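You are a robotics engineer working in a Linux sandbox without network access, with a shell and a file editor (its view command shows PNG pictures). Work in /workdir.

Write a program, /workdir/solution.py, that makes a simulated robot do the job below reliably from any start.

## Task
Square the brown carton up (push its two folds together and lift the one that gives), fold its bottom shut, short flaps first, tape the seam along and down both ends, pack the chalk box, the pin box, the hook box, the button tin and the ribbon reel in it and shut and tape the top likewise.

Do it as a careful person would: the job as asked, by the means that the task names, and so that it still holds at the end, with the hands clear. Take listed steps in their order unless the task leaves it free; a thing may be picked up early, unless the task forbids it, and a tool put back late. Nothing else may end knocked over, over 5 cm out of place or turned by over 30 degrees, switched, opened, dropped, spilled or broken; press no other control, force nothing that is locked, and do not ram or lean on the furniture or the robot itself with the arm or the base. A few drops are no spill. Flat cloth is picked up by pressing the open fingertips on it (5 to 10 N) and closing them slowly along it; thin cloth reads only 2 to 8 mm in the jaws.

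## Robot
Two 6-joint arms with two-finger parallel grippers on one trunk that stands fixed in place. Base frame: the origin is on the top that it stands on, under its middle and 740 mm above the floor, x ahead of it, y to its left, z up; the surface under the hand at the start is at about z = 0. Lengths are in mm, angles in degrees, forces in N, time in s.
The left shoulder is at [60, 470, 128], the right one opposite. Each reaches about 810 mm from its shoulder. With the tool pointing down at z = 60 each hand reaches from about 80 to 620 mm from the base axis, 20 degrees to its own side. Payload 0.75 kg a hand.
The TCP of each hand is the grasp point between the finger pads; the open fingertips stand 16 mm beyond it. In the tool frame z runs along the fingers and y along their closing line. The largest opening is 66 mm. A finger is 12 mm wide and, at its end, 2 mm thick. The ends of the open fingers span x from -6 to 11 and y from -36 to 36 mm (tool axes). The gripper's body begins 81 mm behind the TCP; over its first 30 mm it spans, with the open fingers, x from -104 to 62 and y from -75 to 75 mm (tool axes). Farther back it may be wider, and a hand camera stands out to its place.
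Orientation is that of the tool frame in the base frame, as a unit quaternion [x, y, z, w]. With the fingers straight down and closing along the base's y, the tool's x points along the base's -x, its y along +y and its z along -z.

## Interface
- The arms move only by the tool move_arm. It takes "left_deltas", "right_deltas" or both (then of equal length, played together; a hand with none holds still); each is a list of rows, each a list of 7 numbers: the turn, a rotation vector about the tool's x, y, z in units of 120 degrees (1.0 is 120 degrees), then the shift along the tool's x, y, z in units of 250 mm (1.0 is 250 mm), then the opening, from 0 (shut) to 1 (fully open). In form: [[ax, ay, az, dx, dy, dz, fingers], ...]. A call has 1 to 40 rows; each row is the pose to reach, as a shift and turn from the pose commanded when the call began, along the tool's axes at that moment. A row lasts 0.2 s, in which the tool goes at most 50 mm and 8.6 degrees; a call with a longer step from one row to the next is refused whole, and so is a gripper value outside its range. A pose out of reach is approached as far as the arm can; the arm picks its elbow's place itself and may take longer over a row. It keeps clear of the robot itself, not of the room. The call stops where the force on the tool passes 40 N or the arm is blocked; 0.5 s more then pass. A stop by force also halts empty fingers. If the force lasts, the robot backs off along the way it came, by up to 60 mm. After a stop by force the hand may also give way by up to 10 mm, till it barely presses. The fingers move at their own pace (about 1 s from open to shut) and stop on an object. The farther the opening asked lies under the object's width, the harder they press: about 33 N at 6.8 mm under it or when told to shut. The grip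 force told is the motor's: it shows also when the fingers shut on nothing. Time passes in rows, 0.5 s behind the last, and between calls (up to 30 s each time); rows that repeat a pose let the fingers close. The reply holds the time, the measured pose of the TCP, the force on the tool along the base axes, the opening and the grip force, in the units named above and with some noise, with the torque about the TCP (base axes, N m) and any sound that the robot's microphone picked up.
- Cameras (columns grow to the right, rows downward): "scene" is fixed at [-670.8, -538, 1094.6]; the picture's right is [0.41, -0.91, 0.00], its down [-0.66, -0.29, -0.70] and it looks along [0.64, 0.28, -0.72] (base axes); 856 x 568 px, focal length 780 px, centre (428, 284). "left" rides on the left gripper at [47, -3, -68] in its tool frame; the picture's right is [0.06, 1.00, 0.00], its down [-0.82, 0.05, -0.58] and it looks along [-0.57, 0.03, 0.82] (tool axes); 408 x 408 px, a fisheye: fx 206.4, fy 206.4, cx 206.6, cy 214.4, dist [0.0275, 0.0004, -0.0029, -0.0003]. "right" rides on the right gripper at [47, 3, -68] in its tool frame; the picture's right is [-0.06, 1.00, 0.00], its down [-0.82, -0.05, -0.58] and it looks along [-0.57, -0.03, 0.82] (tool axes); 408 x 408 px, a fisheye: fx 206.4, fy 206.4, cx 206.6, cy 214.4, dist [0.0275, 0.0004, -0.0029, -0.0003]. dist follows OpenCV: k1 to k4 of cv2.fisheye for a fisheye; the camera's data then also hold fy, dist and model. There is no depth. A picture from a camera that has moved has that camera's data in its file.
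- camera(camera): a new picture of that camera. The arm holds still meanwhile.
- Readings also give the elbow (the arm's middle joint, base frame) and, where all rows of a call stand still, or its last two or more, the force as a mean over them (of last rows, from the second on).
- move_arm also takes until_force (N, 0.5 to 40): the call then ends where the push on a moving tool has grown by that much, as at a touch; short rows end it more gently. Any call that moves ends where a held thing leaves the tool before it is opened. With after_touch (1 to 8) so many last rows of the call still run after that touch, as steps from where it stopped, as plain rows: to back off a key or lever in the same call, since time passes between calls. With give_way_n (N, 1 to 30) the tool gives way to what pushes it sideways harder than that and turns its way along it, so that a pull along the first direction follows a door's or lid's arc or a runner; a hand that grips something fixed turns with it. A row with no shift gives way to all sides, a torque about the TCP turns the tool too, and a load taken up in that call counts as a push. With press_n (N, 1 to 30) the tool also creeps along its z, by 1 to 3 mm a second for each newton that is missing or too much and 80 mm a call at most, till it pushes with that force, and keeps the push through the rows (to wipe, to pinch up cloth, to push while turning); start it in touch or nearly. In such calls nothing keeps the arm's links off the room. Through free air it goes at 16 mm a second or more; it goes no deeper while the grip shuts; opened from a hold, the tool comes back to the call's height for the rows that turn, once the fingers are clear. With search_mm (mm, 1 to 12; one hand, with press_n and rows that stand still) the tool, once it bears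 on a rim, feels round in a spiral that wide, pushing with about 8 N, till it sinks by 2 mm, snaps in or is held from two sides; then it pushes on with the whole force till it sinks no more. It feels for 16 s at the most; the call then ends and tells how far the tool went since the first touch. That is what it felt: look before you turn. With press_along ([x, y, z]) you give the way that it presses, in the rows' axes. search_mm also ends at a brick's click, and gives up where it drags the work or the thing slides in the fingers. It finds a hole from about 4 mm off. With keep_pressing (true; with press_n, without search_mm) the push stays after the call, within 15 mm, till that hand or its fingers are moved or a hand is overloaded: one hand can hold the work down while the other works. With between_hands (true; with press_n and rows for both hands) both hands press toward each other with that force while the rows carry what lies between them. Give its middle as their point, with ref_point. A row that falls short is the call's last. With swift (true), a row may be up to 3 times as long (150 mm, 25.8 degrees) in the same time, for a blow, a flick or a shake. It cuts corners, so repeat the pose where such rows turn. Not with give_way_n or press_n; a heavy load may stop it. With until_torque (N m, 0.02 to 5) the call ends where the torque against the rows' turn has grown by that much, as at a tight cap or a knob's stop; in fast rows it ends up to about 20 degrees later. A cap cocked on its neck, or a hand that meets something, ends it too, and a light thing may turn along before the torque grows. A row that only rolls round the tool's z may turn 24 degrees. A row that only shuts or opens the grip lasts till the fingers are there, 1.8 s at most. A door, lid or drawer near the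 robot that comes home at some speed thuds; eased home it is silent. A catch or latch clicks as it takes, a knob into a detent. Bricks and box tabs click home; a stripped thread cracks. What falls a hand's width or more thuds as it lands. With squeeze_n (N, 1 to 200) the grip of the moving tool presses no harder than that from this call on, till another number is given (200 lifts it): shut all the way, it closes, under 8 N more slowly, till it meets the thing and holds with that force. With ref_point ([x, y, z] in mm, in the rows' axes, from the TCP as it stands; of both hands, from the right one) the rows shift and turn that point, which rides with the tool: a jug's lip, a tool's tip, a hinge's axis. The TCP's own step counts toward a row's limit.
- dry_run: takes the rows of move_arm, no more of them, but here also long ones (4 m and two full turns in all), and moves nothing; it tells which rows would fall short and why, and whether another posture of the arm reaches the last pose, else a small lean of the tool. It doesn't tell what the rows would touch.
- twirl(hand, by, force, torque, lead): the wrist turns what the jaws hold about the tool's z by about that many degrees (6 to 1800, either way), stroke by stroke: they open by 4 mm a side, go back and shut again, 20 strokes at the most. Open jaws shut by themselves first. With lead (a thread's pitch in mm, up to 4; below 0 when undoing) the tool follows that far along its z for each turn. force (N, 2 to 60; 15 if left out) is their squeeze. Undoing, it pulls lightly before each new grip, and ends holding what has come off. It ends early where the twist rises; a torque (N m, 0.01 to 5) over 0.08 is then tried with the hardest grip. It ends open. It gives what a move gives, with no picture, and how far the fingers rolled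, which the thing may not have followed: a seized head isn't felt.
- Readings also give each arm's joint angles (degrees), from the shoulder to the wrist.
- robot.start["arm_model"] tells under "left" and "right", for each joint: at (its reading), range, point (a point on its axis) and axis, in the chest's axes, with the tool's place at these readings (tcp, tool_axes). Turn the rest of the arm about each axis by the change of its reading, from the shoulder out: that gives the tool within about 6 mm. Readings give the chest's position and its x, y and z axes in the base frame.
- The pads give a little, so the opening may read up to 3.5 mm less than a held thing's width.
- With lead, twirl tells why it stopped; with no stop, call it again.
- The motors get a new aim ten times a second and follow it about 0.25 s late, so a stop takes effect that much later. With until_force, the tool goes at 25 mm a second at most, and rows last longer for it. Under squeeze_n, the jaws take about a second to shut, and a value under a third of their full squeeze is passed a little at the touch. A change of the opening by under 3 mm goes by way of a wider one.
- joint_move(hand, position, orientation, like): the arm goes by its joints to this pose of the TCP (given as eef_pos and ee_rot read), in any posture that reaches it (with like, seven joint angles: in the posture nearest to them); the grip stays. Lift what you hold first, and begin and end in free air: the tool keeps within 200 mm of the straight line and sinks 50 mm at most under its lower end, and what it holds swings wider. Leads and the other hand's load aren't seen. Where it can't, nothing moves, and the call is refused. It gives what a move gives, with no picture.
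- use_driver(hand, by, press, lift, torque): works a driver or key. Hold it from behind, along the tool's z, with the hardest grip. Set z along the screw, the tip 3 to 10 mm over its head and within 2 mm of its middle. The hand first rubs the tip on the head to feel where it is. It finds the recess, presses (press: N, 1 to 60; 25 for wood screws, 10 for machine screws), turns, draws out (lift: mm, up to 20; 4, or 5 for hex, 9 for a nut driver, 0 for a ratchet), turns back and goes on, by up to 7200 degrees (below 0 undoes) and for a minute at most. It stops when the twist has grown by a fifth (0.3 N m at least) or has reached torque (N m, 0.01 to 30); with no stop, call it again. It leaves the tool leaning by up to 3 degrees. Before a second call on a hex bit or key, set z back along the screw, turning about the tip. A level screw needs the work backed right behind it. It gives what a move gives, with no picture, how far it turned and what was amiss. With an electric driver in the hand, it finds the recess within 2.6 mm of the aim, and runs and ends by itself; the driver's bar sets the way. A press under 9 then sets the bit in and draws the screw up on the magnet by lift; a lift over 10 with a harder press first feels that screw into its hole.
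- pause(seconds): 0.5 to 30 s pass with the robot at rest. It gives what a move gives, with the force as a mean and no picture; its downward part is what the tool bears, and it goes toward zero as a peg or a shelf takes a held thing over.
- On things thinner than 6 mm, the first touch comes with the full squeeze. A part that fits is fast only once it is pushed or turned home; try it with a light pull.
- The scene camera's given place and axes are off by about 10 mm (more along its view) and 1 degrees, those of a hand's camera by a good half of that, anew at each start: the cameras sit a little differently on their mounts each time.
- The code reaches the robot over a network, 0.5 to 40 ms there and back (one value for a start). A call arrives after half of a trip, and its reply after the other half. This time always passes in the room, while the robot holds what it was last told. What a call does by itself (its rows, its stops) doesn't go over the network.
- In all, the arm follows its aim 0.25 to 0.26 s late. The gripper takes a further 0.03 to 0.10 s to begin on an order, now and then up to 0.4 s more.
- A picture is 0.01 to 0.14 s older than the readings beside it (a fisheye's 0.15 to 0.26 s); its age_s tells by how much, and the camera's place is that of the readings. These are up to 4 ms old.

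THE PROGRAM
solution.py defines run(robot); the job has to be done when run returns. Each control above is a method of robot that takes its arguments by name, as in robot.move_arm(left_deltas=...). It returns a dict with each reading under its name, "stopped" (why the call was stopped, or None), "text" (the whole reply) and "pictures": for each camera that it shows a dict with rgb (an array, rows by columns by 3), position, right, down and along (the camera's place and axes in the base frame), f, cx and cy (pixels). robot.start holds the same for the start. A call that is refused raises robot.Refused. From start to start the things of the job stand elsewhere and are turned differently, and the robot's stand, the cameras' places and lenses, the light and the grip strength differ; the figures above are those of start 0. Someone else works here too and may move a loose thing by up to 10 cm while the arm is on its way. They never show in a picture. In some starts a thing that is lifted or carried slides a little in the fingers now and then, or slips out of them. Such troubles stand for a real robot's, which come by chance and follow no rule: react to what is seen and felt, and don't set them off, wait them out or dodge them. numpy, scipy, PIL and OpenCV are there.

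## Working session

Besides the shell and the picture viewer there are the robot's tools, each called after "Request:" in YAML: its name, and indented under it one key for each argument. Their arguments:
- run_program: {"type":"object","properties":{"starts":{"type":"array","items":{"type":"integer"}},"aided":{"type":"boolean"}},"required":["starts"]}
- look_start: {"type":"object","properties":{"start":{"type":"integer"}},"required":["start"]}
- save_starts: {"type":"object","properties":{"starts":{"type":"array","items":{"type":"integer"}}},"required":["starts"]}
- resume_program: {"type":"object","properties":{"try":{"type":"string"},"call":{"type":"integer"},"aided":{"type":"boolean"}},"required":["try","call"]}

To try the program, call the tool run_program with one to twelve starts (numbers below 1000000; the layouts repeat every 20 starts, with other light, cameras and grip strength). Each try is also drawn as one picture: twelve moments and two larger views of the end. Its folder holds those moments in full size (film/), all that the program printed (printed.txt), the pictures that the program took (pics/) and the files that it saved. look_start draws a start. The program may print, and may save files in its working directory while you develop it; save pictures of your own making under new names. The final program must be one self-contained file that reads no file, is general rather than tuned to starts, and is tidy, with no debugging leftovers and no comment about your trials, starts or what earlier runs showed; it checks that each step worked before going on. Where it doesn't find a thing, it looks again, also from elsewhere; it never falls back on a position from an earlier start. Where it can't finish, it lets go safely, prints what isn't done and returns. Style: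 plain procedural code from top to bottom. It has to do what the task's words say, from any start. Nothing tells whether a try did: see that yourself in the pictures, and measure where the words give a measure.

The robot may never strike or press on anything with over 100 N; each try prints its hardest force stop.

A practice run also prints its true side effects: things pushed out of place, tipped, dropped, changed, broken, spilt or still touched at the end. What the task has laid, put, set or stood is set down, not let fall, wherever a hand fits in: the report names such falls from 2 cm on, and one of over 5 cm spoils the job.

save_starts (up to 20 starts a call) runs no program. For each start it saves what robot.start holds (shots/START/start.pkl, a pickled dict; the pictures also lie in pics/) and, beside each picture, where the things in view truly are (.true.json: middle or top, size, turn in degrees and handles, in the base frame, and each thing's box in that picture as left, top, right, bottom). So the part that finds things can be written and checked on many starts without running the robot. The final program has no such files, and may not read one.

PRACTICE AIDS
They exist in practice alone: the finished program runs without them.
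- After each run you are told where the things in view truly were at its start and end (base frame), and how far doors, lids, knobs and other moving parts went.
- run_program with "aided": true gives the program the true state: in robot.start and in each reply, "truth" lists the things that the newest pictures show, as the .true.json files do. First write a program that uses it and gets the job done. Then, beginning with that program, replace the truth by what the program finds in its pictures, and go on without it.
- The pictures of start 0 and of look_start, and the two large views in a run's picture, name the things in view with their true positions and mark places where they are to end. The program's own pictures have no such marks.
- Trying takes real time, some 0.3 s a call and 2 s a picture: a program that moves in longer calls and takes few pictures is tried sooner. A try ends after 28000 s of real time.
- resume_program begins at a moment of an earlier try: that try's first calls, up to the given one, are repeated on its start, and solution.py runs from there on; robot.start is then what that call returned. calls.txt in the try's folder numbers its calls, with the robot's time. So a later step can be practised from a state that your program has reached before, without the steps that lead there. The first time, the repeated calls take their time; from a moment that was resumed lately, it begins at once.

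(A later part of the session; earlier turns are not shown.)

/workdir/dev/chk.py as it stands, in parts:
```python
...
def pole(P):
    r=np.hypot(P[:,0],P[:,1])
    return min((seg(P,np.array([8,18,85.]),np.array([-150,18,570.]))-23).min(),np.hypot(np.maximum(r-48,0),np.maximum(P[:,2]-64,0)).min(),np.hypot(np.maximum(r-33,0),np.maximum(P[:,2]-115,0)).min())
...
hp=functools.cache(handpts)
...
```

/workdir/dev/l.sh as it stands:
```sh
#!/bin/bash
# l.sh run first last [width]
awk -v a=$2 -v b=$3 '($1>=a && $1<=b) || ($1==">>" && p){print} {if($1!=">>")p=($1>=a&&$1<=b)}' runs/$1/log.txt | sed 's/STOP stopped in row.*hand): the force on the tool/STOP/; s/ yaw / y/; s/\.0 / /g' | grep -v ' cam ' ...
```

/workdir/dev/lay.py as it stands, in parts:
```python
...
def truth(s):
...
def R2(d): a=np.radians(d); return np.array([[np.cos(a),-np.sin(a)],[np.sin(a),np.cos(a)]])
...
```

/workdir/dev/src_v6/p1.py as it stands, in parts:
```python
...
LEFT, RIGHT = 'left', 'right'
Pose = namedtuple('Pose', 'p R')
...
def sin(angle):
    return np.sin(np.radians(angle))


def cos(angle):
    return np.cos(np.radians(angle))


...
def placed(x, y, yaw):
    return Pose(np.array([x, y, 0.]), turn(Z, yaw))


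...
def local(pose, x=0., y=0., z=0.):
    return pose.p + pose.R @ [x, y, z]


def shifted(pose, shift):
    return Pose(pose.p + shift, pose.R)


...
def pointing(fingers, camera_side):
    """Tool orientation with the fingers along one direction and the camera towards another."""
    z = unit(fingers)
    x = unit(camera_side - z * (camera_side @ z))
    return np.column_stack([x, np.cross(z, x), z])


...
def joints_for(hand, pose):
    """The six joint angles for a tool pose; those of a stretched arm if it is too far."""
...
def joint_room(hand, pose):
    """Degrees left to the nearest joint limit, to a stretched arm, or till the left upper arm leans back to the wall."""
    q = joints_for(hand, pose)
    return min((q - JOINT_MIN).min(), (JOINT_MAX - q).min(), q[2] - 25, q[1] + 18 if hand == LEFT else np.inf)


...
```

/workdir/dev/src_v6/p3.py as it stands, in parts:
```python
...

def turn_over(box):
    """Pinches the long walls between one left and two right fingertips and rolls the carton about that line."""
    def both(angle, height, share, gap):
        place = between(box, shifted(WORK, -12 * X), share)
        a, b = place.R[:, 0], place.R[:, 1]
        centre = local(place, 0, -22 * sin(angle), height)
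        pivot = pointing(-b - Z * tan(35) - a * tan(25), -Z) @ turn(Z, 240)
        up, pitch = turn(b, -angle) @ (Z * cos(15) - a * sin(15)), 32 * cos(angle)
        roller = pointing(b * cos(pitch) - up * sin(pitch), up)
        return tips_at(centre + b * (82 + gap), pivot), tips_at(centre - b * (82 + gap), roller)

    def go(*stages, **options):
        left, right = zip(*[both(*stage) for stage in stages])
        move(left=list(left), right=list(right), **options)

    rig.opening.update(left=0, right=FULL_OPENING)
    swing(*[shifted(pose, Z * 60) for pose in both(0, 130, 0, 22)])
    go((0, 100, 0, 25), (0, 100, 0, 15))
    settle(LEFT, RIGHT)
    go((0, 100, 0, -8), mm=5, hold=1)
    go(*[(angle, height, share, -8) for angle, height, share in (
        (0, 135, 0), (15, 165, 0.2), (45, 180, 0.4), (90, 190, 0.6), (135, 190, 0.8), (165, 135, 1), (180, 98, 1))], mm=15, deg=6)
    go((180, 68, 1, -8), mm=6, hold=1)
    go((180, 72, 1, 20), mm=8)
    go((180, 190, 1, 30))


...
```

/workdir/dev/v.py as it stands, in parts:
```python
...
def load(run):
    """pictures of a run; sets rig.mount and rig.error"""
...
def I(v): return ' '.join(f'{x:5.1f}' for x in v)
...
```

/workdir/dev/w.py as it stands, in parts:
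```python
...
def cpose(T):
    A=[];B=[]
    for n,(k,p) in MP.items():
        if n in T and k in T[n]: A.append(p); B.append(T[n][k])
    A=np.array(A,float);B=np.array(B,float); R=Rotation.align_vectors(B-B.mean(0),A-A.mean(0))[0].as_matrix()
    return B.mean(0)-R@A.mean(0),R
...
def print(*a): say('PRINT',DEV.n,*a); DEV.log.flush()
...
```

```bash
cd /workdir && for r in 104 105 107 110 108 101 115 117 119 106; do echo "== $r"; grep -E '^[0-9]+ turn_over' runs/067_start$r/log.txt | sed -n '4,7p' | sed 's/turn_over //; s/STOP stopped in row/STOP/; s/ yaw / y/; s/[bflr]B=[0-9]* //g' | cut -c1-215; done
```

```text
== 104
352 t646 l 187,67,108 e 5,-18,0 F -5,20,8 w0 | r 233,-114,104 e -2,14,-4 F -4,-21,8 w66 | c 208,-20,121 y16 v 0,0,-100 lW=90  
353 t655 l 167,64,128 e -21,1,19 F -1,0,-1 w0 | r 220,-114,129 e -8,-8,21 F -1,-1,0 w66 | STOP 39 (right hand): the force on the tool passed 
== 105
380 t800 l 185,67,108 e 6,-20,-1 F -5,16,9 w0 | r 234,-110,105 e -3,16,-3 F -3,-16,5 w66 | c 207,-18,121 y17 v 0,0,-100 lW=90  
381 t808 l 169,62,125 e -16,-3,16 F 0,0,-2 w0 | r 218,-113,129 e -11,-10,21 F -2,0,-1 w66 | STOP 39 (right hand): the force on the tool passed 
== 107
310 t577 l 189,70,108 e 7,-18,-1 F -6,22,10 w0 | r 234,-112,105 e 0,14,-3 F -3,-23,7 w66 | c 207,-16,121 y17 v 0,0,-100 lW=91  
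311 t585 l 168,62,132 e -20,-3,24 F 1,0,-3 w0 | r 224,-115,136 e -3,-11,28 F -1,-1,-2 w66 | STOP 39 (left hand): the force on the tool passed  
== 110
330 t596 l 188,66,111 e 6,-18,2 F -7,27,12 w0 | r 230,-117,106 e -3,13,-2 F -3,-27,10 w66 | c 203,-23,121 y16 v 0,0,-100 lW=92  
331 t605 l 175,66,106 e -12,4,-3 F -2,15,3 w0 | r 223,-112,103 e -4,-4,-6 F 2,-16,1 w66 | c 194,-22,78 y14 v 30,7,95 lW=92  
332 t606 l 174,64,77 e 2,0,-30 F -3,13,3 w0 | r 223,-113,73 e 14,-8,-34 F 4,-14,1 w66 | c 197,-23,52 y14 v 3,2,100 lW=92  
333 t608 l 167,86,79 e -4,21,3 F 0,-2,-1 w0 | r 216,-128,76 e 8,-23,-1 F 2,2,-2 w66 | c 192,-20,47 y13 v 0,0,100 lW=92  
== 108
350 t635 l 189,68,109 e 6,-18,1 F -7,25,12 w0 | r 231,-115,103 e -2,13,-5 F -5,-27,10 w66 | c 202,-23,121 y15 v 0,0,-100 lW=91  
351 t644 l 173,67,105 e -16,3,-3 F -2,12,1 w0 | r 221,-112,104 e -6,-6,-5 F 2,-12,1 w66 | c 189,-24,74 y13 v 16,4,99 lW=91  
352 t645 l 173,66,78 e 2,1,-29 F -3,17,8 w0 | r 223,-113,73 e 14,-8,-33 F 0,-16,4 w66 | c 192,-24,47 y14 v 0,0,100 lW=91  
353 t647 l 166,88,78 e -5,24,1 F 1,-3,-1 w0 | r 217,-129,76 e 9,-24,0 F 1,3,-1 w66 | c 189,-23,47 y13 v 0,0,100 lW=91  
== 101
388 t705 l 188,66,109 e 6,-20,0 F -6,19,7 w0 | r 236,-112,104 e -2,14,-4 F -4,-18,6 w66 | c 200,-19,121 y17 v 0,0,-100 lW=92  
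389 t713 l 173,64,106 e -16,0,-3 F 0,10,1 w0 | r 220,-111,102 e -12,-6,-6 F 3,-10,1 w66 | c 183,-20,69 y15 v 14,-3,99 lW=92  
390 t715 l 175,66,78 e 4,1,-28 F -3,19,8 w0 | r 221,-109,77 e 13,-4,-29 F 1,-14,9 w66 | c 187,-19,47 y14 v 0,0,100 lW=92  
391 t716 l 165,87,79 e -6,23,3 F 2,-3,-1 w0 | r 217,-130,74 e 8,-25,-2 F 1,2,-2 w66 | c 186,-20,47 y13 v 0,0,100 lW=92  
== 115
323 t594 l 188,73,109 e 4,-16,1 F -6,26,10 w0 | r 231,-111,106 e -3,14,-2 F -7,-29,11 w66 | c 206,-15,121 y17 v 0,0,-100 lW=92  
324 t603 l 170,67,110 e -20,0,1 F -1,12,3 w0 | r 223,-111,105 e -5,-8,-4 F 2,-13,0 w66 | c 194,-20,92 y15 v 44,12,89 lW=92  
325 t605 l 169,67,77 e -3,2,-30 F -2,11,2 w0 | r 222,-110,74 e 14,-5,-32 F 3,-10,1 w66 | c 194,-20,65 y13 v 12,8,99 lW=92  
326 t606 l 163,90,78 e -8,25,2 F 0,-2,-2 w0 | r 217,-128,78 e 8,-23,2 F 2,3,-2 w66 | c 188,-17,47 y14 v 0,0,100 lW=92  
== 117
357 t648 l 190,66,109 e 8,-19,0 F -5,21,8 w0 | r 234,-114,105 e -3,14,-3 F -4,-19,6 w66 | c 208,-21,121 y16 v 0,0,-100 lW=91  
358 t657 l 175,65,106 e -14,1,-2 F -1,11,1 w0 | r 218,-111,104 e -12,-6,-5 F 1,-11,0 w66 | c 188,-24,76 y15 v 28,7,96 lW=91  
359 t659 l 176,65,77 e 4,0,-29 F -2,11,3 w0 | r 220,-112,73 e 11,-7,-33 F 3,-10,0 w66 | c 194,-23,49 y14 v -1,3,100 lW=91  
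360 t660 l 167,88,78 e -4,23,2 F 1,-3,-1 w0 | r 216,-130,75 e 8,-25,-1 F 2,2,-1 w66 | c 191,-21,47 y13 v 0,0,100 lW=91  
== 119
349 t636 l 190,68,108 e 5,-19,0 F -7,26,13 w0 | r 232,-115,103 e -1,13,-5 F -4,-27,12 w66 | c 205,-20,121 y16 v 0,0,-100 lW=91  
350 t644 l 171,66,107 e -19,2,-1 F -2,10,2 w0 | r 222,-112,101 e -6,-6,-7 F 4,-12,0 w66 | c 197,-19,75 y15 v 19,2,98 lW=91  
351 t646 l 171,64,76 e 0,-1,-31 F -2,11,4 w0 | r 222,-113,71 e 14,-8,-35 F 3,-12,1 w66 | c 200,-21,47 y14 v 0,0,100 lW=91  
352 t647 l 166,87,77 e -6,23,1 F 2,-3,-2 w0 | r 216,-129,74 e 8,-24,-2 F 2,2,-2 w66 | c 197,-19,47 y14 v 0,0,100 lW=91  
== 106
416 t740 l 188,68,108 e 7,-19,0 F -7,20,9 w0 | r 232,-111,106 e -3,15,-2 F -3,-20,6 w66 | c 210,-19,121 y15 v 0,0,-100 lW=90  
417 t749 l 172,64,106 e -16,-1,-2 F -2,9,2 w0 | r 221,-111,104 e -7,-7,-4 F 3,-10,1 w66 | c 199,-23,81 y13 v 29,8,95 lW=90  
418 t750 l 171,63,76 e 0,-2,-30 F -2,8,2 w0 | r 222,-111,75 e 14,-6,-32 F 4,-9,0 w66 | c 203,-22,53 y13 v 4,3,100 lW=90  
419 t752 l 165,86,77 e -6,22,1 F 2,-2,0 w0 | r 217,-129,76 e 8,-24,0 F 2,2,-1 w66 | c 199,-20,47 y13 v 0,0,100 lW=90  
```

```bash
cd /workdir && for r in "104 353 362" "105 381 402" "107 311 319"; do set -- $r; echo "== $1"; dev/l.sh 067_start$1 $2 $3 260 | sed 's/[bflr]B=[0-9]* //g' | cut -c1-230; done; export OMP_NUM_THREADS=1; python3 - <<'E'
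import sys; sys.path.insert(0,'/workdir/dev')
from v import *
for run,n in(('067_start104',353),('067_start105',381),('067_start107',311)):
    C=pickle.load(open(f'runs/{run}/calls.pkl','rb'))
    for c in C:
        if n<=c['n']<=n+1:
            T={t['name']:t for t in c['read']['truth']}
            try: p,R=cpose(T); print(run,c['n'],I(p),I(R[:,0]*100),'|',I(R[:,1]*100))
            except Exception as x: print(run,c['n'],list(T))
E
```

```text
== 104
353 turn_over t655 l 167,64,128 e -21,1,19 F -1,0,-1 w0 | r 220,-114,129 e -8,-8,21 F -1,-1,0 w66 | STOP passed 
>> !353 turn_over stopped in row 39 (right hand): the force on the tool passed its limit at 40 N (the readings are from after the stop); the commanded pose is now the measured one 
>> PRINT 353 Setback: stopped in row 39 (right hand): the force on the tool passed its limit at 40 N (the readings are from after the stop); the commanded pose is now the measured one.
354 withdraw t656 l 170,65,127 e 2,1,0 F 0,3,-1 w14 | r 223,-116,129 e 3,-2,0 F 0,-4,-1 w66 |  
355 withdraw t658 l 170,64,226 e 3,0,99 F 0,-1,-2 w14 | c 184,-25,47 y13 v 0,0,100 lW=90  
356 withdraw t659 l 167,119,229 e 0,55,-1 F -1,1,-1 w14 | c 184,-25,47 y13 v 0,0,100 lW=90 STOP stopped in row 5 (left hand): the arm was blocked (upper arm the left upper arm leant on something, up to 33 N // hardest press of bas
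>> !356 withdraw stopped in row 5 (left hand): the arm was blocked (upper arm on something outside); the commanded pose is now the measured one the left upper arm leant on something, up to 33 N // hardest press of base, trunk or a
357 withdraw t661 r 223,-117,222 e 0,-1,93 F 0,1,-2 w66 | c 184,-25,47 y13 v 0,0,100 lW=90  the left upper arm leant on something, up to 5 N // hardest press of base, trunk or arm so far: 33 N
>> !357 withdraw None the left upper arm leant on something, up to 5 N // hardest press of base, trunk or arm so far: 33 N
358 withdraw t663 r 224,-198,229 e 1,-82,-1 F 3,1,1 w66 | c 184,-25,47 y13 v 0,0,100 lW=90  hardest press of base, trunk or arm so far: 33 N
359 see_carton t667 l 211,105,342 e 44,-14,113 F -2,3,-3 w66 | r 200,-166,326 e -23,34,96 F 1,-2,-1 w66 | c 184,-25,47 y13 v 0,0,100 lW=90  hardest press of base, trunk or arm so far: 33 N
>>   361 see carton err -1,0,0 m0.76 pics 2 val 1,3,1,1,2 true 0 1 1 0 -0
>>   flaps 3,1,1,2
362 see_carton t671 l 211,105,343 e 1,0,5 F -2,1,-2 w66 | r 200,-166,327 e 0,-1,-1 F 1,-1,-1 w66 | c 184,-25,47 y13 v 0,0,100 lW=90  hardest press of base, trunk or arm so far: 33 N
== 105
381 turn_over t808 l 169,62,125 e -16,-3,16 F 0,0,-2 w0 | r 218,-113,129 e -11,-10,21 F -2,0,-1 w66 | STOP passed 
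>> !381 turn_over stopped in row 39 (right hand): the force on the tool passed its limit at 40 N (the readings are from after the stop); the commanded pose is now the measured one 
>> PRINT 381 Setback: stopped in row 39 (right hand): the force on the tool passed its limit at 40 N (the readings are from after the stop); the commanded pose is now the measured one.
382 withdraw t810 l 172,63,125 e 3,1,0 F 0,5,-1 w13 | r 223,-116,128 e 5,-3,0 F -1,-7,-1 w66 |  
383 withdraw t812 l 170,64,229 e 1,2,104 F -1,0,-1 w14 | c 174,-25,69 y15 v 16,-5,99 lW=90  
384 withdraw t813 l 168,112,230 e -2,50,0 F -1,2,-1 w14 | c 176,-19,67 y15 v 19,5,98 lW=90 STOP stopped in row 5 (left hand): the arm was blocked (upper arm the left upper arm leant on something, up to 38 N // hardest press of bas
>> !384 withdraw stopped in row 5 (left hand): the arm was blocked (upper arm on something outside); the commanded pose is now the measured one the left upper arm leant on something, up to 38 N // hardest press of base, trunk or a
385 withdraw t815 r 220,-114,223 e 0,0,94 F 0,1,-2 w66 | c 176,-19,67 y15 v 19,5,98 lW=90  hardest press of base, trunk or arm so far: 38 N
386 withdraw t816 r 222,-199,229 e 1,-85,-1 F 2,2,0 w66 | c 176,-19,67 y15 v 19,5,98 lW=90  hardest press of base, trunk or arm so far: 38 N
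387 see_carton t821 l 212,107,343 e 44,-5,112 F -1,2,-2 w66 | r 201,-168,328 e -20,32,98 F -1,-2,-2 w66 | c 176,-19,67 y15 v 19,5,98 lW=90  hardest press of base, trunk or arm so far: 38 N
390 see_carton t852 l 247,130,320 e 36,25,-18 F 1,-2,2 w66 | r 241,-174,318 e 42,-9,-10 F -2,-1,-2 w66 | c 177,-19,67 y15 v 19,5,98 lW=90  hardest press of base, trunk or arm so far: 38 N
393 see_carton t884 l 176,96,346 e -69,-36,27 F 0,2,-3 w66 | r 168,-155,328 e -72,17,9 F 0,1,2 w66 | c 177,-19,67 y15 v 19,5,98 lW=90  hardest press of base, trunk or arm so far: 38 N
396 see_carton t916 l 271,133,321 e 95,37,-21 F 0,0,-1 w66 | r 265,-176,310 e 98,-20,-20 F -2,-1,-2 w66 | c 177,-19,68 y15 v 19,4,98 lW=90  hardest press of base, trunk or arm so far: 38 N
399 see_carton t948 l 231,106,333 e -39,-28,21 F 0,0,-1 w66 | r 220,-168,324 e -46,8,12 F 2,3,2 w66 | c 177,-19,67 y15 v 18,4,98 lW=90  hardest press of base, trunk or arm so far: 38 N
>> PRINT 401 Setback: the carton is not to be seen.
402 withdraw t980 l 230,106,338 e -1,0,5 F 1,-1,0 w66 | r 218,-169,324 e -1,-1,0 F 1,1,0 w66 | c 177,-19,67 y15 v 18,3,98 lW=90  hardest press of base, trunk or arm so far: 38 N
== 107
311 turn_over t585 l 168,62,132 e -20,-3,24 F 1,0,-3 w0 | r 224,-115,136 e -3,-11,28 F -1,-1,-2 w66 | STOP passed  
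>> !311 turn_over stopped in row 39 (left hand): the force on the tool passed its limit at 40 N (the readings are from after the stop); the commanded pose is now the measured one 
>> PRINT 311 Setback: stopped in row 39 (left hand): the force on the tool passed its limit at 40 N (the readings are from after the stop); the commanded pose is now the measured one.
312 withdraw t587 l 168,62,132 e 0,0,0 F 0,2,-2 w14 | r 225,-116,137 e 2,-1,0 F 0,-2,-2 w66 | c 190,-24,50 y14 v 1,-3,100 lW=92  
313 withdraw t588 l 167,64,229 e -1,1,97 F 0,-1,-2 w14 | c 191,-25,47 y14 v 0,0,100 lW=92  
314 withdraw t590 l 171,161,236 e 3,98,6 F 1,-2,0 w14 | c 191,-25,47 y14 v 0,0,100 lW=92  
315 withdraw t591 r 225,-116,228 e 2,-1,91 F 0,1,-2 w66 | c 191,-25,47 y14 v 0,0,100 lW=92  
316 withdraw t593 r 225,-198,233 e 1,-83,3 F 2,1,0 w66 | c 191,-25,47 y14 v 0,0,100 lW=92  
317 see_carton t597 l 209,107,346 e 40,-55,116 F -2,2,-3 w66 | r 200,-167,329 e -24,33,99 F -1,-1,-2 w66 | c 191,-25,47 y14 v 0,0,100 lW=92  
>>   319 see carton err 0,1,-1 m0.76 pics 2 val 1,4,1,1,0 true 2 2 1 -0 -0
>>   flaps 4,1,1,0
067_start104 353 165.9 -31.0  90.5  85.5  27.3 -44.0 |  41.7  13.9  89.8
067_start104 354 174.7 -28.0  71.8  94.4  26.8 -19.0 |  20.0  -1.0  98.0
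067_start105 381 163.6 -32.6  91.3  85.3  27.7 -44.3 |  41.4  15.8  89.6
067_start105 382 170.8 -33.1  88.6  86.8  30.3 -39.3 |  38.6   8.6  91.9
067_start107 311 173.7 -27.3  90.4  86.5  23.4 -44.4 |  43.0  11.4  89.6
067_start107 312 189.8 -24.1  50.0  96.9  24.5  -0.1 |   0.9  -3.2  99.9
```

```bash
cd /workdir && cat dev/c1.py dev/chk.py; export OMP_NUM_THREADS=1; python3 - <<'E'
import pickle
C=pickle.load(open('runs/067_start110/calls.pkl','rb'))
for c in C:
    if 330<=c['n']<=332: print(c['read']['left_joint angles'],c['read']['right_joint angles'])
E
```

```text
import sys; sys.path.insert(0,'/workdir/dev')
import chk,numpy as np,inspect
from lay import truth,R2
def setup(s,DROOP=38,**over):
    g=chk.load('src/p1.py','src/p2.py','src/p3.py'); g.update(over); f=chk.Fake(); f.force={'left':[0,0,14],'right':[0,0,12]}; g['connect'](f); Pose=g['Pose']; placed=g['placed']; Z=g['Z']
    f.dry_run=lambda **k:{'text':''}
    T=truth(s); W=type('W',(),{})()
    if 'trimmings board' in T: b=T['trimmings board']; W.board=placed(*b['centre'][:2],b['yaw'])
    else:
        yaw=T['chalk box']['yaw']; P=np.array([T[n]['centre'][:2] for n in g['ITEMS']])@R2(yaw); W.board=placed(*(R2(yaw)@((P.max(0)+P.min(0))/2)),yaw)
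    W.rel={n:Pose(W.board.R.T@(np.array(T[n]['centre'][:2]+[12])-W.board.p),W.board.R.T@g['turn'](Z,T[n]['yaw'])) for n in g['ITEMS']}
    t=T['brown carton inside']; W.sleeve=placed(*(np.array(t['top'][:2])+R2(t['yaw'])@[0,40]),t['yaw']); W.angle=2
    t=T.get('red tape gun',dict(handles=[[60,-680]],yaw=0)); W.gun=placed(*t['handles'][0][:2],t['yaw'])
    Fit=g['Fit']; g['look']=lambda h:None; g['arm_errors']=lambda v:(g['rig'].error,np.ones(2000,bool))
    g['fit_board']=lambda *a:Fit(W.board,[],1)
    g['fit_item']=lambda v,n,near,reach:Fit(Pose(W.board.p+W.board.R@W.rel[n].p,W.board.R@W.rel[n].R),[],1) if reach>20 else Fit(near,[],1)
    g['fit_sleeve']=lambda v,near,r,s,angles:Fit(near,[89],1) if angles[0]>50 else Fit(W.sleeve,[2],1)
    g['fit_carton']=lambda v,near,r,s,m,fl,*a:Fit(near,np.r_[0,fl],1); g['fit_gun']=lambda *a:Fit(W.gun,[],1); g['flap_angle']=lambda v,fit,m,k:fit.values[k+1]
    def wrap(name,after=None,before=None):
        fn=g[name]
        def w(*a,**k):
            old=f.label; f.label=name+(':'+a[0] if name in('pick','place') else '')+('^' if getattr(W,'top',0) and 'p' != name[0] else '')
            if before: before(*a)
            r=fn(*a,**k); f.label=old
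            if after: after(*a)
            return r
        g[name]=w
    def dragged(hand,spot,side,way,*_):
        if hand=='left': W.board=way[-1]; W.slides=getattr(W,'slides',0)+1
        elif spot[2]>30: W.gun=way[-1]
        else: W.sleeve=way[-1]
    wrap('slide',dragged); wrap('drag',lambda w,f_:setattr(W,'sleeve',g['SQUARING']) if len(w)==2 else 0); wrap('pick',lambda n,*a:W.rel.pop(n))
    k=np.radians(DROOP); ah=np.array([np.cos(k),0,np.sin(k)]); Rg=np.column_stack([ah,[0,-1,0],np.cross(ah,[0,-1,0])])
    g['fit_grip']=lambda *a:Fit(Pose(Rg@[-50,0,-29],Rg),[],1)
    def th(hand,*a):
        g['set_jaws'](hand,0); g['rig'].taken[hand]=g['rig'].aim[hand]; f.g[hand]=22
        if hand=='right': f.extra.update(right=(chk.GUN-[50,0,0])@Rg.T)
    g['take_hold']=th; wrap('take_gun'); wrap('put_back',lambda *a:f.extra.clear())
    li=g['lies_in']; g['sample']=lambda *a:np.ones(99); g['painted']=g['project']=lambda *a:0; wrap('lies_in'); wrap('end_views')
    wrap('turn_over',lambda *a:setattr(W,'top',1))
    def sq(u,st,force):
        g['move'](right=g['shifted'](g['rig'].aim['right'],-u*32)); return True
    g['lift_fold']=lambda f:g['nudge']('right',Z*40) or True
    g['press_down']=lambda h,f:g['nudge'](h,-Z*5)
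    g['squeeze_folds']=sq; f.snap=True
    for n in 'calibrate see_goods see_sleeve see_carton see_gun open_sleeve overbend push_past_pole stand_on_top fold_short_flaps spread_long_flaps bring_to_work fold_long_flaps hold_long_flaps tape_seam slide_carton place'.split(): wrap(n)
    return g,f,W
if __name__=='__main__':
    g,f,W=setup(*map(int,sys.argv[1:]))
    try: g['run'](f)
    finally: chk.report(f,True); print(f.calls,f.rep()['time_s'],W.slides)
"""kinematic stand-in with obstacle clearances. use: import chk; g=chk.load(); chk.start(g); call steps; chk.report()"""
import sys,pickle,numpy as np,runpy
sys.path.insert(0,'/workdir/dev')
from col import handpts,box,Rot,rot,unit,ik,LO,HI,shoulder,L3
from lay import truth
from scipy.spatial import cKDTree
LEAF=[(np.array(t['centre'][:2]),t['yaw']) for t in (truth(s)['carton leaflet'] for s in range(20))]
WHICH=[7,15,6,8,0]
def leaf(P,which=WHICH):
    P=P[(P[:,0]>250)&(P[:,1]<0)&(P[:,2]<320)]
    best=99
    if not len(P): return best
    for s in which:
        c,yaw=LEAF[s]; R=rot([0,0,1],yaw)[:2,:2]; q=(P[:,:2]-c)@R; z=P[:,2]
        d=np.stack([np.abs(q[:,0])-210,(np.abs(q[:,1])-96.5+0.364*z)*0.94,z-265],1)
        best=min(best,(np.linalg.norm(np.maximum(d,0),axis=1)+np.minimum(d.max(1),0)).min())
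    return best
def seg(P,a,b):
    t=np.clip((P-a)@(b-a)/((b-a)@(b-a)),0,1); return np.linalg.norm(P-a-t[:,None]*(b-a),axis=1)
def pole(P):
    return min((seg(P,np.array([8,18,85.]),np.array([-150,18,570.]))-23).min(),np.hypot(np.maximum(r-48,0),np.maximum(P[:,2]-64,0)).min(),np.hypot(np.maximum(r-33,0),np.maximum(P[:,2]-115,0)).min())
K=np.arange(0,6.28,0.8)
def tube(a,b,r):
    d=unit(b-a); e=unit(np.cross(d,[0.3,0.5,0.8])); f=np.cross(d,e)
    return (np.linspace(a,b,16)[:,None]+r*(np.outer(np.cos(K),e)+np.outer(np.sin(K),f))).reshape(-1,3)
def disc(c,r,z0,z1): return np.array([[c[0]+r*np.cos(k),c[1]+r*np.sin(k),z] for k in np.arange(0,6.28,0.2) for z in np.linspace(z0,z1,5)])
GUN=np.vstack([box((-60,70),(-12,12),(-12,12)),disc((131,26.5),53,-25,25),disc((236,-34),11.5,-27,27),box((70,225),(-30,0),(-29,29))])
import functools
hp=functools.cache(handpts)
class Fake:
    class Refused(Exception): pass
    def __init__(s):
        D=np.diag([-1.,1,-1]); s.p={'left':(np.array([395.,470,225]),D),'right':(np.array([299.,-453,230]),D)}; s.g={'left':66,'right':66}
        s.force={'left':[0,0,0],'right':[0,0,0]}; s.extra={}; s.label=''; s.W={}; s.rows=0; s.calls=0; s.q={}; s.start=s.rep(); s.obst={}; s.fine=2
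    def rep(s,stopped=None):
        r=dict(stopped=stopped,text='heard: snap' if s.calls%5==0 else '',time_s=s.rows*0.2+s.calls*0.5,pictures={c:dict(right=[1,0,0],down=[0,1,0],along=[0,0,1],position=[0,0,0]) for c in('scene','left','right')})
        for h,(p,R) in s.p.items():
            q=ik(h,p,R); q=np.zeros(6) if q is None else q
            r.update({h+'_eef_pos':list(p),h+'_ee_rot':list(Rot.from_matrix(R).as_quat()),h+'_width':s.g[h],h+'_contact_force':s.force[h],h+'_mean force':s.force[h],h+'_joint angles':list(q[:2])+[0]+list(q[2:])})
        return r
    def camera(s,camera): return s.rep()
    def pause(s,seconds): s.rows+=seconds*5; return s.rep()
    def note(s,k,v,h):
        w=s.W.setdefault(s.label,{})
        if v<w.get(k,(999,))[0]: w[k]=(v,h[0],s.calls,np.round(s.p[h][0]).astype(int).tolist())
    def check(s,moved):
        A={}
        for h,(p,R) in s.p.items():
            H=hp(round(s.g[h]))
            if h in s.extra: H=np.vstack([H,s.extra[h]])
            H=p+H@R.T; q=ik(h,p,R); sg=-1 if h=='left' else 1
            span=np.linalg.norm(p-R[:,2]*L3-shoulder(h)); A[h]=H
            if h in moved: s.note('reach',600-span,h)
            if q is None: continue
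            e=shoulder(h)+rot([0,0,1],sg*q[0])@rot([0,1,0],q[1])@[60,0,300]; A[h]=np.vstack([H,tube(e,p-R[:,2]*L3,32)])
            if h not in moved: continue
            m=np.minimum(q-LO,HI-q); s.note('q%d'%(1,2,4,5,6,7)[m.argmin()],m.min(),h); s.note('sing',q[4],h)
            if h in s.q and np.abs(q-s.q[h]).max()>60: s.note('JUMP',-np.abs(q-s.q[h]).max(),h)
            s.q[h]=q
            if h=='left': s.note('wall',104-300*np.sin(np.radians(-q[1]))*np.sin(np.radians(q[0]))-45*np.cos(np.radians(q[0])),h)
            s.note('pole',pole(A[h]),h); s.note('leaf',leaf(A[h]),h)
            b=shoulder(h); s.note('self',min(seg(H,b*[1,1,0],b).min()-70,seg(H,b,e).min()-40),h)
            for k,f in s.obst.items(): s.note(k,f(H,h),h)
        s.note('hh',cKDTree(A['left']).query(A['right'],distance_upper_bound=40)[0].min(),moved[0])
    def move_arm(s,**k):
        s.calls+=1; p0=dict(s.p); moved=[h for h in s.p if h+'_deltas' in k]; n=len(k[moved[0]+'_deltas']); assert n<=40
        if 'until_force' in k: n=max(1,int(n*0.6))
        for i in range(n):
            s.rows+=1
            for h in moved:
                r=np.array(k[h+'_deltas'][i]); p,R=p0[h]; new=(p+R@r[3:6]*250,R@Rot.from_rotvec(np.radians(r[:3]*120)).as_matrix())
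                assert np.linalg.norm(new[0]-s.p[h][0])<50 and np.degrees(Rot.from_matrix(new[1].T@s.p[h][1]).magnitude())<8.6,(s.label,h,i)
                s.p[h]=new; s.g[h]=r[6]*66 if r[6] else (22 if h in s.extra else 3)
            if i%s.fine==0 or i==n-1: s.check(moved)
        return s.rep('as much as was asked' if 'until_force' in k else None)
LIM=dict(reach=25,wall=15,pole=45,leaf=15,self=15,hh=22,sing=15)
def report(f,full=False):
    for l,w in f.W.items():
        print(l,'; '.join(f"{k} {v[0]:.0f}"+(f" {v[1]}#{v[2]}{v[3]}" if full else v[1]) for k,v in w.items() if v[0]<LIM.get(k,10)))
    f.W={}
def load(*files):
    g={}; exec(compile(''.join(open('/workdir/'+f).read() for f in files),'prog','exec'),g); return g
[56.8, 1.4, 0.0, 132.4, 95.2, 36.8, -5.1] [44.4, -0.3, 0.0, 137.3, 91.9, 43.1, 40.7]
[59.0, 1.1, 0.0, 133.6, 96.8, 35.4, -6.9] [47.6, -1.1, 0.0, 139.1, 97.3, 39.1, -143.3]
[59.3, 6.1, 0.0, 135.0, 106.1, 36.6, -17.7] [47.6, 4.3, 0.0, 140.6, 105.3, 40.2, -153.9]
```

```bash
cd /workdir && grep -n -E 'overbend t|push_past_pole t|see carton|stand_on_top t|PRINT|>> !' runs/067_start112/log.txt | sed -n 1,40p | cut -c1-260 | awk 'NR<=32'; cat /tmp/st.py; for r in 101 103 104 105 106 107 108 110 115 117 119; do awk '/see carton/{s=$0} /^>> .*push_past_pole t/{p=$0} /^>> .*stand_on_top t/{print p; exit}' runs/067_start$r/log.txt | cut -c1-120; done
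```

```text
72:>>   58 see carton err 4,1,1 m0.70 pics 1 val 2 true 2
94:>>   79 see carton err 3,2,1 m0.65 pics 1 val 2 true 2
128:112 overbend t162 r 126,-109,169 e 7,16,2 F -5,-12,21 w0 | c 188,-28,81 yaw 56 v 83,-56,0 lW=93  
129:113 overbend t165 l 300,172,171 e 55,95,162 F 0,0,-1 w0 | c 189,-26,79 yaw 56 v 83,-56,0 lW=93  
130:114 overbend t167 r 158,-63,156 e 20,44,4 F 2,4,19 w0 | in 154,-8,78 yaw -124.0 lW=114  
131:115 overbend t170 r 172,-35,126 e 11,33,-11 F 2,6,6 w0 | in 143,-19,79 yaw -125.0 lW=135 STOP stopped in row 12 (right hand): the force on the tool change 
132:116 overbend t195 l 301,172,172 e 0,0,0 F 1,0,0 w0 | r 172,-36,126 e 0,-1,0 F 1,1,1 w0 | in 143,-20,79 yaw -125.0 lW=135  
133:117 overbend t200 r 99,-160,172 e -73,-125,46 F 2,4,0 w0 | c 166,-63,79 yaw 56 v 83,-56,0 lW=93  
134:118 overbend t201 r 89,-178,247 e -9,-19,73 F 1,0,-1 w0 | c 166,-63,79 yaw 56 v 83,-56,0 lW=93  
136:>> 112-119 overbend t201 c 166,-63,79 yaw 56 v 83,-56,0 lW=93
139:>>   121 see carton err 5,-1,0 m0.77 pics 1 val 93 true 93
140:122 push_past_pole t208 l 261,72,103 e -40,-99,-70 F -2,2,0 w66 | c 166,-63,80 yaw 56 v 83,-56,0 lW=93  
141:123 push_past_pole t209 l 253,51,47 e -8,-19,-54 F 1,1,1 w66 | c 166,-63,79 yaw 56 v 83,-56,0 lW=93  
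142:124 push_past_pole t210 l 250,53,40 e -3,2,-7 F 0,0,0 w66 | c 166,-63,79 yaw 56 v 83,-56,0 lW=93  
143:125 push_past_pole t214 l 172,-61,38 e -78,-115,-4 F -1,3,2 w66 | in 68,-141,79 yaw -124.0 lW=72  
144:126 push_past_pole t216 l 232,165,144 e 60,229,103 F 2,-2,-1 w66 | in 68,-141,79 yaw -124.0 lW=72  
147:>>   128 see carton err 10,2,1 m0.76 pics 1 val 70 true 72
149:>> 122-129 push_past_pole t218 in 68,-141,79 yaw -124.0 lW=72
150:130 stand_on_top t222 r -69,-211,203 e -136,36,-175 F 1,0,1 w66 | in 68,-141,79 yaw -124.0   right hand out of reach, approached as far as the arm can: row 17 (row 17: joint 5 at its end (1 is at the shoulder); short by 15.0 mm and 7.0 degrees)
151:>> !130 stand_on_top None right hand out of reach, approached as far as the arm can: row 17 (row 17: joint 5 at its end (1 is at the shoulder); short by 15.0 mm and 7.0 degrees)
152:>> PRINT 130 Setback: a place is out of reach.
157:>> !134 withdraw None right hand out of reach, approached as far as the arm can: row 1 (row 1: joint 5 at its end (1 is at the shoulder); short by 11.0 mm and 0.0 degrees)
174:>> PRINT 150 Setback: the carton is not to be seen.
184:>>   159 see carton err 9,1,1 m0.75 pics 2 val 71 true 72
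186:>> 160-160 push_past_pole t402 lW=72
187:161 stand_on_top t407 r -56,-207,202 e -160,91,-168 F 0,-1,1 w66 | lW=72  right hand out of reach, approached as far as the arm can: row 19 (row 19: joint 5 at its end (1 is at the shoulder); short by 10.0 mm and 3.0 degrees)
188:>> !161 stand_on_top None right hand out of reach, approached as far as the arm can: row 19 (row 19: joint 5 at its end (1 is at the shoulder); short by 10.0 mm and 3.0 degrees)
189:>> PRINT 161 Setback: a place is out of reach.
194:>> !165 withdraw None right hand out of reach, approached as far as the arm can: row 1 (row 1: joint 5 at its end (1 is at the shoulder); short by 11.0 mm and 0.0 degrees)
211:>> PRINT 181 Setback: the carton is not to be seen.
219:>>   188 see carton err 10,3,1 m0.76 pics 1 val 70 true 72
221:>> 189-189 push_past_pole t582 in 68,-141,79 yaw -124.0 lW=72
import sys; sys.path.insert(0,'/workdir/dev')
import c1,chk,numpy as np
g,f,W=c1.setup(7,53); placed=g['placed']
for x,y,yaw,ang in [(129,-146,-123,80),(117,-142,-123,71),(117,-155,-124,85),(134,-143,-121,70),(116,-148,-124,72),(137,-142,-124,77),(105,-155,-125,92),(110,-140,-123,80)]:
    f.W={}; g['swing'](right=g['Pose'](np.array([200.,-300,300]),g['DOWN'])); f.W={}
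    g['stand_on_top'](placed(x,y,yaw),ang); w=f.W['stand_on_top']; print(x,y,yaw,ang,{k:(round(v[0]),v[3]) for k,v in w.items() if k in('pole','leaf','self','reach') or v[0]<10})
>> 158-165 push_past_pole t267 in 72,-144,79 yaw -120.0 lW=78
>> 170-177 push_past_pole t294 c 94,-174,79 yaw 56 v 83,-56,0 lW=87
>> 134-141 push_past_pole t249 in 83,-138,79 yaw -122.0 lW=76
>> 175-182 push_past_pole t307 in 74,-137,79 yaw -122.0 lW=75
>> 171-178 push_past_pole t297 in 89,-140,79 yaw -125.0 lW=76
>> 124-131 push_past_pole t230 c 113,-167,78 yaw 59 v 85,-52,0 lW=86
>> 120-127 push_past_pole t220 c 102,-173,78 yaw 57 v 84,-55,0 lW=87
>> 148-155 push_past_pole t256 c 109,-174,78 yaw 57 v 84,-55,0 lW=86
>> 142-149 push_past_pole t257 c 107,-168,78 yaw 58 v 85,-53,0 lW=87
>> 156-163 push_past_pole t280 c 96,-172,78 yaw 56 v 83,-56,0 lW=86
>> 138-145 push_past_pole t254 in 78,-142,79 yaw -122.0 lW=78
```

```bash
cd /workdir && export OMP_NUM_THREADS=1 && cat > /tmp/a.py <<'E'
import sys; sys.path.insert(0,'/workdir/dev')
from v import *
import chk
for x,y,yaw,ang in [(101,-163,-124,72),(111,-160,-123,70),(95,-175,-124,70),(105,-166,-120,78),(94,-174,-124,87),(113,-167,-121,86),(125,-150,-122,88)]:
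    s=placed(x,y,yaw); print(x,y,yaw,ang)
    centre = local(s, 151 * cos(ang), 0, 151 * sin(ang) - 73)
    for sl in (35,25,15):
      out=''
      for hx in (0,20,40):
        hold = np.array([hx, -100., 77.]); grip = pointing([-sin(sl) * cos(12), cos(sl) * cos(12), -sin(12)], X)
        grasp = Pose(centre + s.R @ hold, s.R @ grip); before = shifted(grasp, grasp.R[:, 2] * -70); first=shifted(before, Z * 35 - Y * 45)
        q=[joints_for(RIGHT,p) for p in (first,before,grasp)]
        pl=min(chk.pole(p.p+chk.hp(66)@p.R.T) for p in (first,before,grasp))
        out+=f' | hx{hx} q5 {q[0][4]:.0f} {q[1][4]:.0f} {q[2][4]:.0f} room {min(joint_room(RIGHT,p) for p in (first,before,grasp)):.0f} pole {pl:.0f}'
      print('  ',sl,out)
E
python3 /tmp/a.py
```

```text
101 -163 -124 72
   35  | hx0 q5 123 119 110 room 3 pole 59 | hx20 q5 125 121 112 room 1 pole 79 | hx40 q5 127 122 113 room -1 pole 98
   25  | hx0 q5 129 126 117 room -3 pole 40 | hx20 q5 130 127 118 room -4 pole 59 | hx40 q5 132 128 119 room -6 pole 79
   15  | hx0 q5 135 133 123 room -9 pole 23 | hx20 q5 136 133 123 room -10 pole 42 | hx40 q5 137 134 124 room -11 pole 62
111 -160 -123 70
   35  | hx0 q5 122 118 109 room 4 pole 60 | hx20 q5 124 119 110 room 2 pole 80 | hx40 q5 125 121 111 room 1 pole 99
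   25  | hx0 q5 127 124 115 room -1 pole 41 | hx20 q5 129 125 116 room -3 pole 61 | hx40 q5 130 126 117 room -4 pole 80
   15  | hx0 q5 133 131 121 room -7 pole 25 | hx20 q5 134 132 122 room -8 pole 44 | hx40 q5 135 132 122 room -9 pole 64
95 -175 -124 70
   35  | hx0 q5 125 120 111 room 1 pole 77 | hx20 q5 126 122 113 room -0 pole 97 | hx40 q5 128 123 114 room -2 pole 117
   25  | hx0 q5 130 127 117 room -4 pole 58 | hx20 q5 131 128 118 room -5 pole 78 | hx40 q5 132 129 119 room -6 pole 97
   15  | hx0 q5 135 133 123 room -9 pole 41 | hx20 q5 136 134 123 room -10 pole 61 | hx40 q5 137 134 124 room -11 pole 80
105 -166 -120 78
   35  | hx0 q5 120 116 107 room 6 pole 58 | hx20 q5 122 117 108 room 4 pole 78 | hx40 q5 124 119 110 room 2 pole 98
   25  | hx0 q5 126 122 113 room 0 pole 39 | hx20 q5 127 123 114 room -1 pole 58 | hx40 q5 129 125 115 room -3 pole 78
   15  | hx0 q5 132 129 119 room -6 pole 22 | hx20 q5 133 130 120 room -7 pole 41 | hx40 q5 134 131 121 room -8 pole 61
94 -174 -124 87
   35  | hx0 q5 122 118 109 room 4 pole 32 | hx20 q5 124 119 111 room 2 pole 52 | hx40 q5 125 121 112 room 1 pole 72
   25  | hx0 q5 128 125 116 room -2 pole 13 | hx20 q5 129 126 117 room -3 pole 33 | hx40 q5 131 127 118 room -5 pole 52
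   15  | hx0 q5 134 133 122 room -8 pole -3 | hx20 q5 135 133 123 room -9 pole 17 | hx40 q5 136 134 124 room -10 pole 36
113 -167 -121 86
   35  | hx0 q5 118 114 105 room 8 pole 31 | hx20 q5 120 116 107 room 6 pole 50 | hx40 q5 122 117 108 room 4 pole 70
   25  | hx0 q5 124 121 112 room 2 pole 12 | hx20 q5 126 122 113 room 0 pole 32 | hx40 q5 127 123 114 room -1 pole 51
   15  | hx0 q5 130 128 119 room -4 pole -3 | hx20 q5 131 129 119 room -5 pole 16 | hx40 q5 132 130 120 room -6 pole 36
125 -150 -122 88
   35  | hx0 q5 117 113 104 room 9 pole 2 | hx20 q5 118 114 106 room 8 pole 21 | hx40 q5 120 116 107 room 6 pole 41
   25  | hx0 q5 123 120 111 room 3 pole -15 | hx20 q5 124 121 112 room 2 pole 4 | hx40 q5 126 122 113 room 0 pole 23
   15  | hx0 q5 130 128 118 room -4 pole -21 | hx20 q5 131 129 119 room -5 pole -12 | hx40 q5 132 129 120 room -6 pole 7
```

```bash
cd /workdir && export OMP_NUM_THREADS=1 && cat > dev/moved.py <<'E'
"""when bystanders (leaflet, clothes...) moved"""
import sys,glob,pickle,numpy as np
for d in sorted(glob.glob('/workdir/runs/'+sys.argv[1]+'*/calls.pkl')):
    C=pickle.load(open(d,'rb')); P=pickle.load(open(d.replace('calls','pics'),'rb'))
    ev=sorted([(c['n'],c['label'],c['read'].get('truth',[])) for c in C]+[(p['n'],p['label'],list(p['truth'].values())) for p in P],key=lambda e:e[0])
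    last={}; out=[]
    for n,lab,T in ev:
        for t in T:
            k=t['name']
            if k.startswith('brown') or k in('red tape gun','trimmings board','chalk box','pin box','hook box','button tin','ribbon reel'): continue
            p=np.array(t.get('centre') or t.get('top'))
            if k in last and np.linalg.norm(p-last[k][0])>3: out.append(f"{k} {last[k][1]}->{n} {lab} {np.round(p-last[k][0])} yaw {t.get('yaw')}")
            last[k]=(p,n,lab)
    print(d.split('/')[3],out[:8])
E
python3 dev/moved.py 067
```

```text
067_start101 []
067_start103 []
067_start104 []
067_start105 []
067_start106 []
067_start107 ['carton leaflet 72->73 bring_sleeve/drag [ 3. -1.  0.] yaw -85.0', 'carton leaflet 653->654 slide_carton [  43. -177.    0.] yaw -66.0']
067_start108 []
067_start110 []
067_start112 []
067_start115 ['carton leaflet 709->710 slide_carton [ -2. -20.   0.] yaw -77.0']
067_start117 []
067_start119 []
```

```bash
cd /workdir && for r in 107 115 110 101; do echo == $r; grep -E '^[0-9]+ slide_carton' runs/067_start$r/log.txt | sed 's/slide_carton //; s/[bflr][BT]=[0-9]* //g' | cut -c1-200; done; dev/l.sh 067_start107 66 75 180;  export OMP_NUM_THREADS=1; python3 - <<'E'
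import sys; sys.path.insert(0,'/workdir/dev')
from lay import truth,R2
import numpy as np
for s in range(20):
    t=truth(s)['carton leaflet']; c=np.array(t['centre'][:2]); R=R2(t['yaw']); 
    P=[c+R@[x,y] for x in(-210,210) for y in (-96.5,96.5)]; P=sorted(P,key=lambda p:p[0])[:2]; P.sort(key=lambda p:-p[1])
    print(s,np.round(P[0]),np.round(P[1]),end=' | ')
E
```

```text
== 107
650 t1248 l 176,82,140 e -142,-76,-88 F 1,-4,1 w66 | r 228,-127,140 e 165,78,-88 F -2,-2,-1 w66 | c 201,-17,47 yaw 14 v 0,0,100 lW=92  
651 t1250 l 175,82,71 e -1,-2,-73 F 1,0,1 w66 | r 230,-125,68 e 4,-5,-77 F 0,0,1 w66 | c 201,-17,47 yaw 14 v 0,0,100 lW=92  
652 t1250 l 175,84,67 e 0,2,-4 F 0,-2,1 w66 | r 226,-122,68 e -5,3,0 F -1,-1,1 w66 | c 201,-17,47 yaw 14 v 0,0,100 lW=92  
653 t1252 l 180,71,65 e 4,-13,-4 F -1,3,0 w66 | r 223,-105,68 e -4,15,-3 F -1,-4,0 w66 | c 202,-17,47 yaw 14 v 0,0,100 lW=92  
654 t1260 l 172,-157,56 e -9,-223,-13 F -2,6,2 w66 | r 157,-338,70 e -66,-236,0 F 2,2,0 w66 | c 180,-247,47 yaw -5 v 0,0,100 lW=92  
655 t1263 l 176,-150,141 e 2,11,79 F 0,0,-2 w66 | r 153,-352,170 e -4,-11,99 F 1,0,-2 w66 | c 180,-247,47 yaw -5 v 0,0,100 lW=92  
== 115
706 t1347 l 178,75,135 e -137,-83,-93 F 2,-4,0 w66 | r 241,-133,141 e 163,93,-87 F -1,-1,-1 w66 | c 205,-26,47 yaw 17 v 0,0,100 lW=92  
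707 t1348 l 178,77,67 e 2,3,-78 F 1,0,0 w66 | r 243,-127,71 e 5,1,-75 F 1,-1,1 w66 | c 205,-26,47 yaw 17 v 0,0,100 lW=92  
708 t1349 l 174,77,66 e -4,0,-1 F 0,3,0 w66 | r 239,-128,66 e -5,-1,-5 F 2,2,1 w66 | c 205,-26,47 yaw 17 v 0,0,100 lW=92  
709 t1350 l 179,57,65 e 4,-16,-4 F 0,2,0 w66 | r 229,-116,66 e -9,12,-5 F -1,-2,1 w66 | c 205,-26,47 yaw 17 v 0,0,100 lW=92  
710 t1359 l 175,-159,59 e -6,-215,-11 F -1,9,3 w66 | r 156,-341,68 e -76,-231,-3 F 1,-1,0 w66 | c 173,-252,47 yaw -5 v 0,0,100 lW=92  
711 t1361 l 173,-152,142 e 0,9,80 F 0,-1,-2 w66 | r 153,-353,168 e -4,-12,97 F 0,0,-2 w66 | c 173,-252,47 yaw -5 v 0,0,100 lW=92  
== 110
685 t1266 l 175,83,136 e -140,-78,-92 F 1,-4,-1 w66 | r 231,-127,136 e 165,83,-92 F -2,-2,-1 w65 | c 196,-20,47 yaw 14 v 0,0,100 lW=92  
686 t1267 l 173,83,72 e 0,1,-72 F -1,0,1 w66 | r 234,-124,67 e 5,-3,-79 F 0,0,1 w65 | c 196,-20,47 yaw 14 v 0,0,100 lW=92  
687 t1268 l 174,83,67 e 1,0,-5 F 0,0,1 w66 | r 230,-122,66 e -3,2,-1 F 2,2,1 w65 | c 196,-20,47 yaw 14 v 0,0,100 lW=92  
688 t1269 l 179,66,65 e 5,-16,-5 F 0,3,0 w66 | r 223,-107,66 e -6,14,-4 F -2,-2,-1 w65 | c 196,-20,47 yaw 14 v 0,0,100 lW=92  
689 t1277 l 177,-159,55 e -2,-223,-14 F -1,12,4 w66 | r 159,-340,68 e -65,-237,-2 F 2,-3,2 w65 | c 179,-253,47 yaw -6 v 0,0,100 lW=92  
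690 t1280 l 176,-151,139 e 3,10,77 F 1,-1,-2 w66 | r 155,-352,169 e -2,-11,98 F -1,0,-2 w65 | c 179,-254,47 yaw -6 v 0,0,100 lW=92  
== 101
795 t1463 l 176,77,137 e -139,-80,-91 F 1,-2,0 w66 | r 238,-132,145 e 167,88,-83 F -1,-2,-1 w66 | c 194,-26,47 yaw 15 v 0,0,100 lW=92  
796 t1464 l 177,77,69 e 2,1,-75 F -1,0,2 w66 | r 240,-129,75 e 7,-2,-71 F 0,1,1 w66 | c 194,-26,47 yaw 15 v 0,0,100 lW=92  
797 t1465 l 175,77,69 e -1,0,-1 F 0,-1,1 w66 | r 236,-128,69 e -4,1,-5 F 1,0,2 w66 | c 194,-26,47 yaw 15 v 0,0,100 lW=92  
798 t1466 l 179,61,65 e 5,-15,-4 F -1,2,0 w66 | r 227,-113,65 e -6,14,-5 F -2,-3,0 w66 | c 194,-26,47 yaw 15 v 0,0,100 lW=92  
799 t1475 l 173,-158,56 e -7,-215,-14 F -1,4,2 w66 | r 159,-340,68 e -69,-232,-3 F 1,2,-1 w66 | c 172,-250,47 yaw -6 v 0,0,100 lW=92  
800 t1477 l 173,-150,142 e -1,11,80 F -1,0,-2 w66 | r 154,-352,167 e -3,-12,96 F 0,1,-2 w66 | c 172,-250,47 yaw -6 v 0,0,100 lW=92  
66 drag t113 r 99,-300,30 e 1,1,-19 F 0,0,2 w0 | in 31,-212,79 y-110 lW=2 STOP change 
67 drag t114 l 108,-138,26 e 1,-2,0 F 0,1,3 w0 | r 100,-301,30 e 0,-1,0 F 0,0,2 w0 | in 32,-213,79 y-111 lW=2  
68 drag t114 l 108,-139,25 e -1,-4,9 F 0,3,9 w0 | r 100,-301,30 e 0,1,2 F 1,-1,4 w0 | in 32,-214,79 y-111 lW=2  
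69 drag t116 l 117,-125,25 e 8,11,15 F 0,-6,10 w0 | r 110,-287,29 e 11,15,3 F -7,-12,29 w0 | in 41,-200,79 y-110 lW=2  
70 drag t117 l 137,-102,26 e 9,13,16 F -1,-7,10 w0 | r 128,-265,29 e 14,19,5 F -4,-7,16 w0 | in 60,-176,79 y-111 lW=2  
71 drag t118 l 161,-86,26 e 8,7,16 F -2,-7,8 w0 | r 143,-248,30 e 12,16,4 F -1,-2,5 w0 | in 80,-155,79 y-114 lW=2  
72 drag t119 l 181,-66,26 e 4,6,17 F -1,-7,11 w0 | r 158,-228,30 e 11,18,2 F -2,-6,13 w0 | in 97,-133,79 y-116 lW=2  
73 drag t120 l 199,-49,26 e 2,3,19 F -2,-8,12 w0 | r 172,-210,29 e 12,17,4 F -4,-5,15 w0 | in 113,-113,79 y-117 lW=2  
74 drag t122 l 213,-27,26 e -3,5,18 F -1,-7,11 w0 | r 181,-191,30 e 6,19,4 F 0,-1,2 w0 | in 125,-89,79 y-119 lW=2  
75 drag t123 l 224,-3,26 e -2,7,17 F 1,-8,10 w0 | r 190,-167,30 e 7,22,1 F -2,-5,15 w0 | in 135,-64,79 y-119 lW=2  
0 [ 455. -136.] [ 361. -545.] | 1 [ 366. -125.] [ 388. -545.] | 2 [ 364. -113.] [ 364. -533.] | 3 [ 371. -144.] [ 349. -564.] | 4 [ 371. -162.] [ 400. -581.] | 5 [ 393. -119.] [ 364. -538.] | 6 [ 320. -152.] [ 320. -572.] | 7 [ 288. -111.] [ 324. -530.] | 8 [454. -49.] [ 317. -446.] | 9 [324. -85.] [ 324. -505.] | 10 [ 361. -174.] [ 397. -593.] | 11 [ 374. -135.] [ 374. -555.] | 12 [ 349. -164.] [ 429. -577.] | 13 [ 350. -180.] [ 480. -580.] | 14 [ 380. -142.] [ 344. -561.] | 15 [308. -79.] [ 374. -494.] | 16 [ 406. -117.] [ 413. -537.] | 17 [ 391. -157.] [ 413. -577.] | 18 [ 417. -119.] [ 395. -539.] | 19 [ 433. -106.] [ 367. -521.] | 
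```

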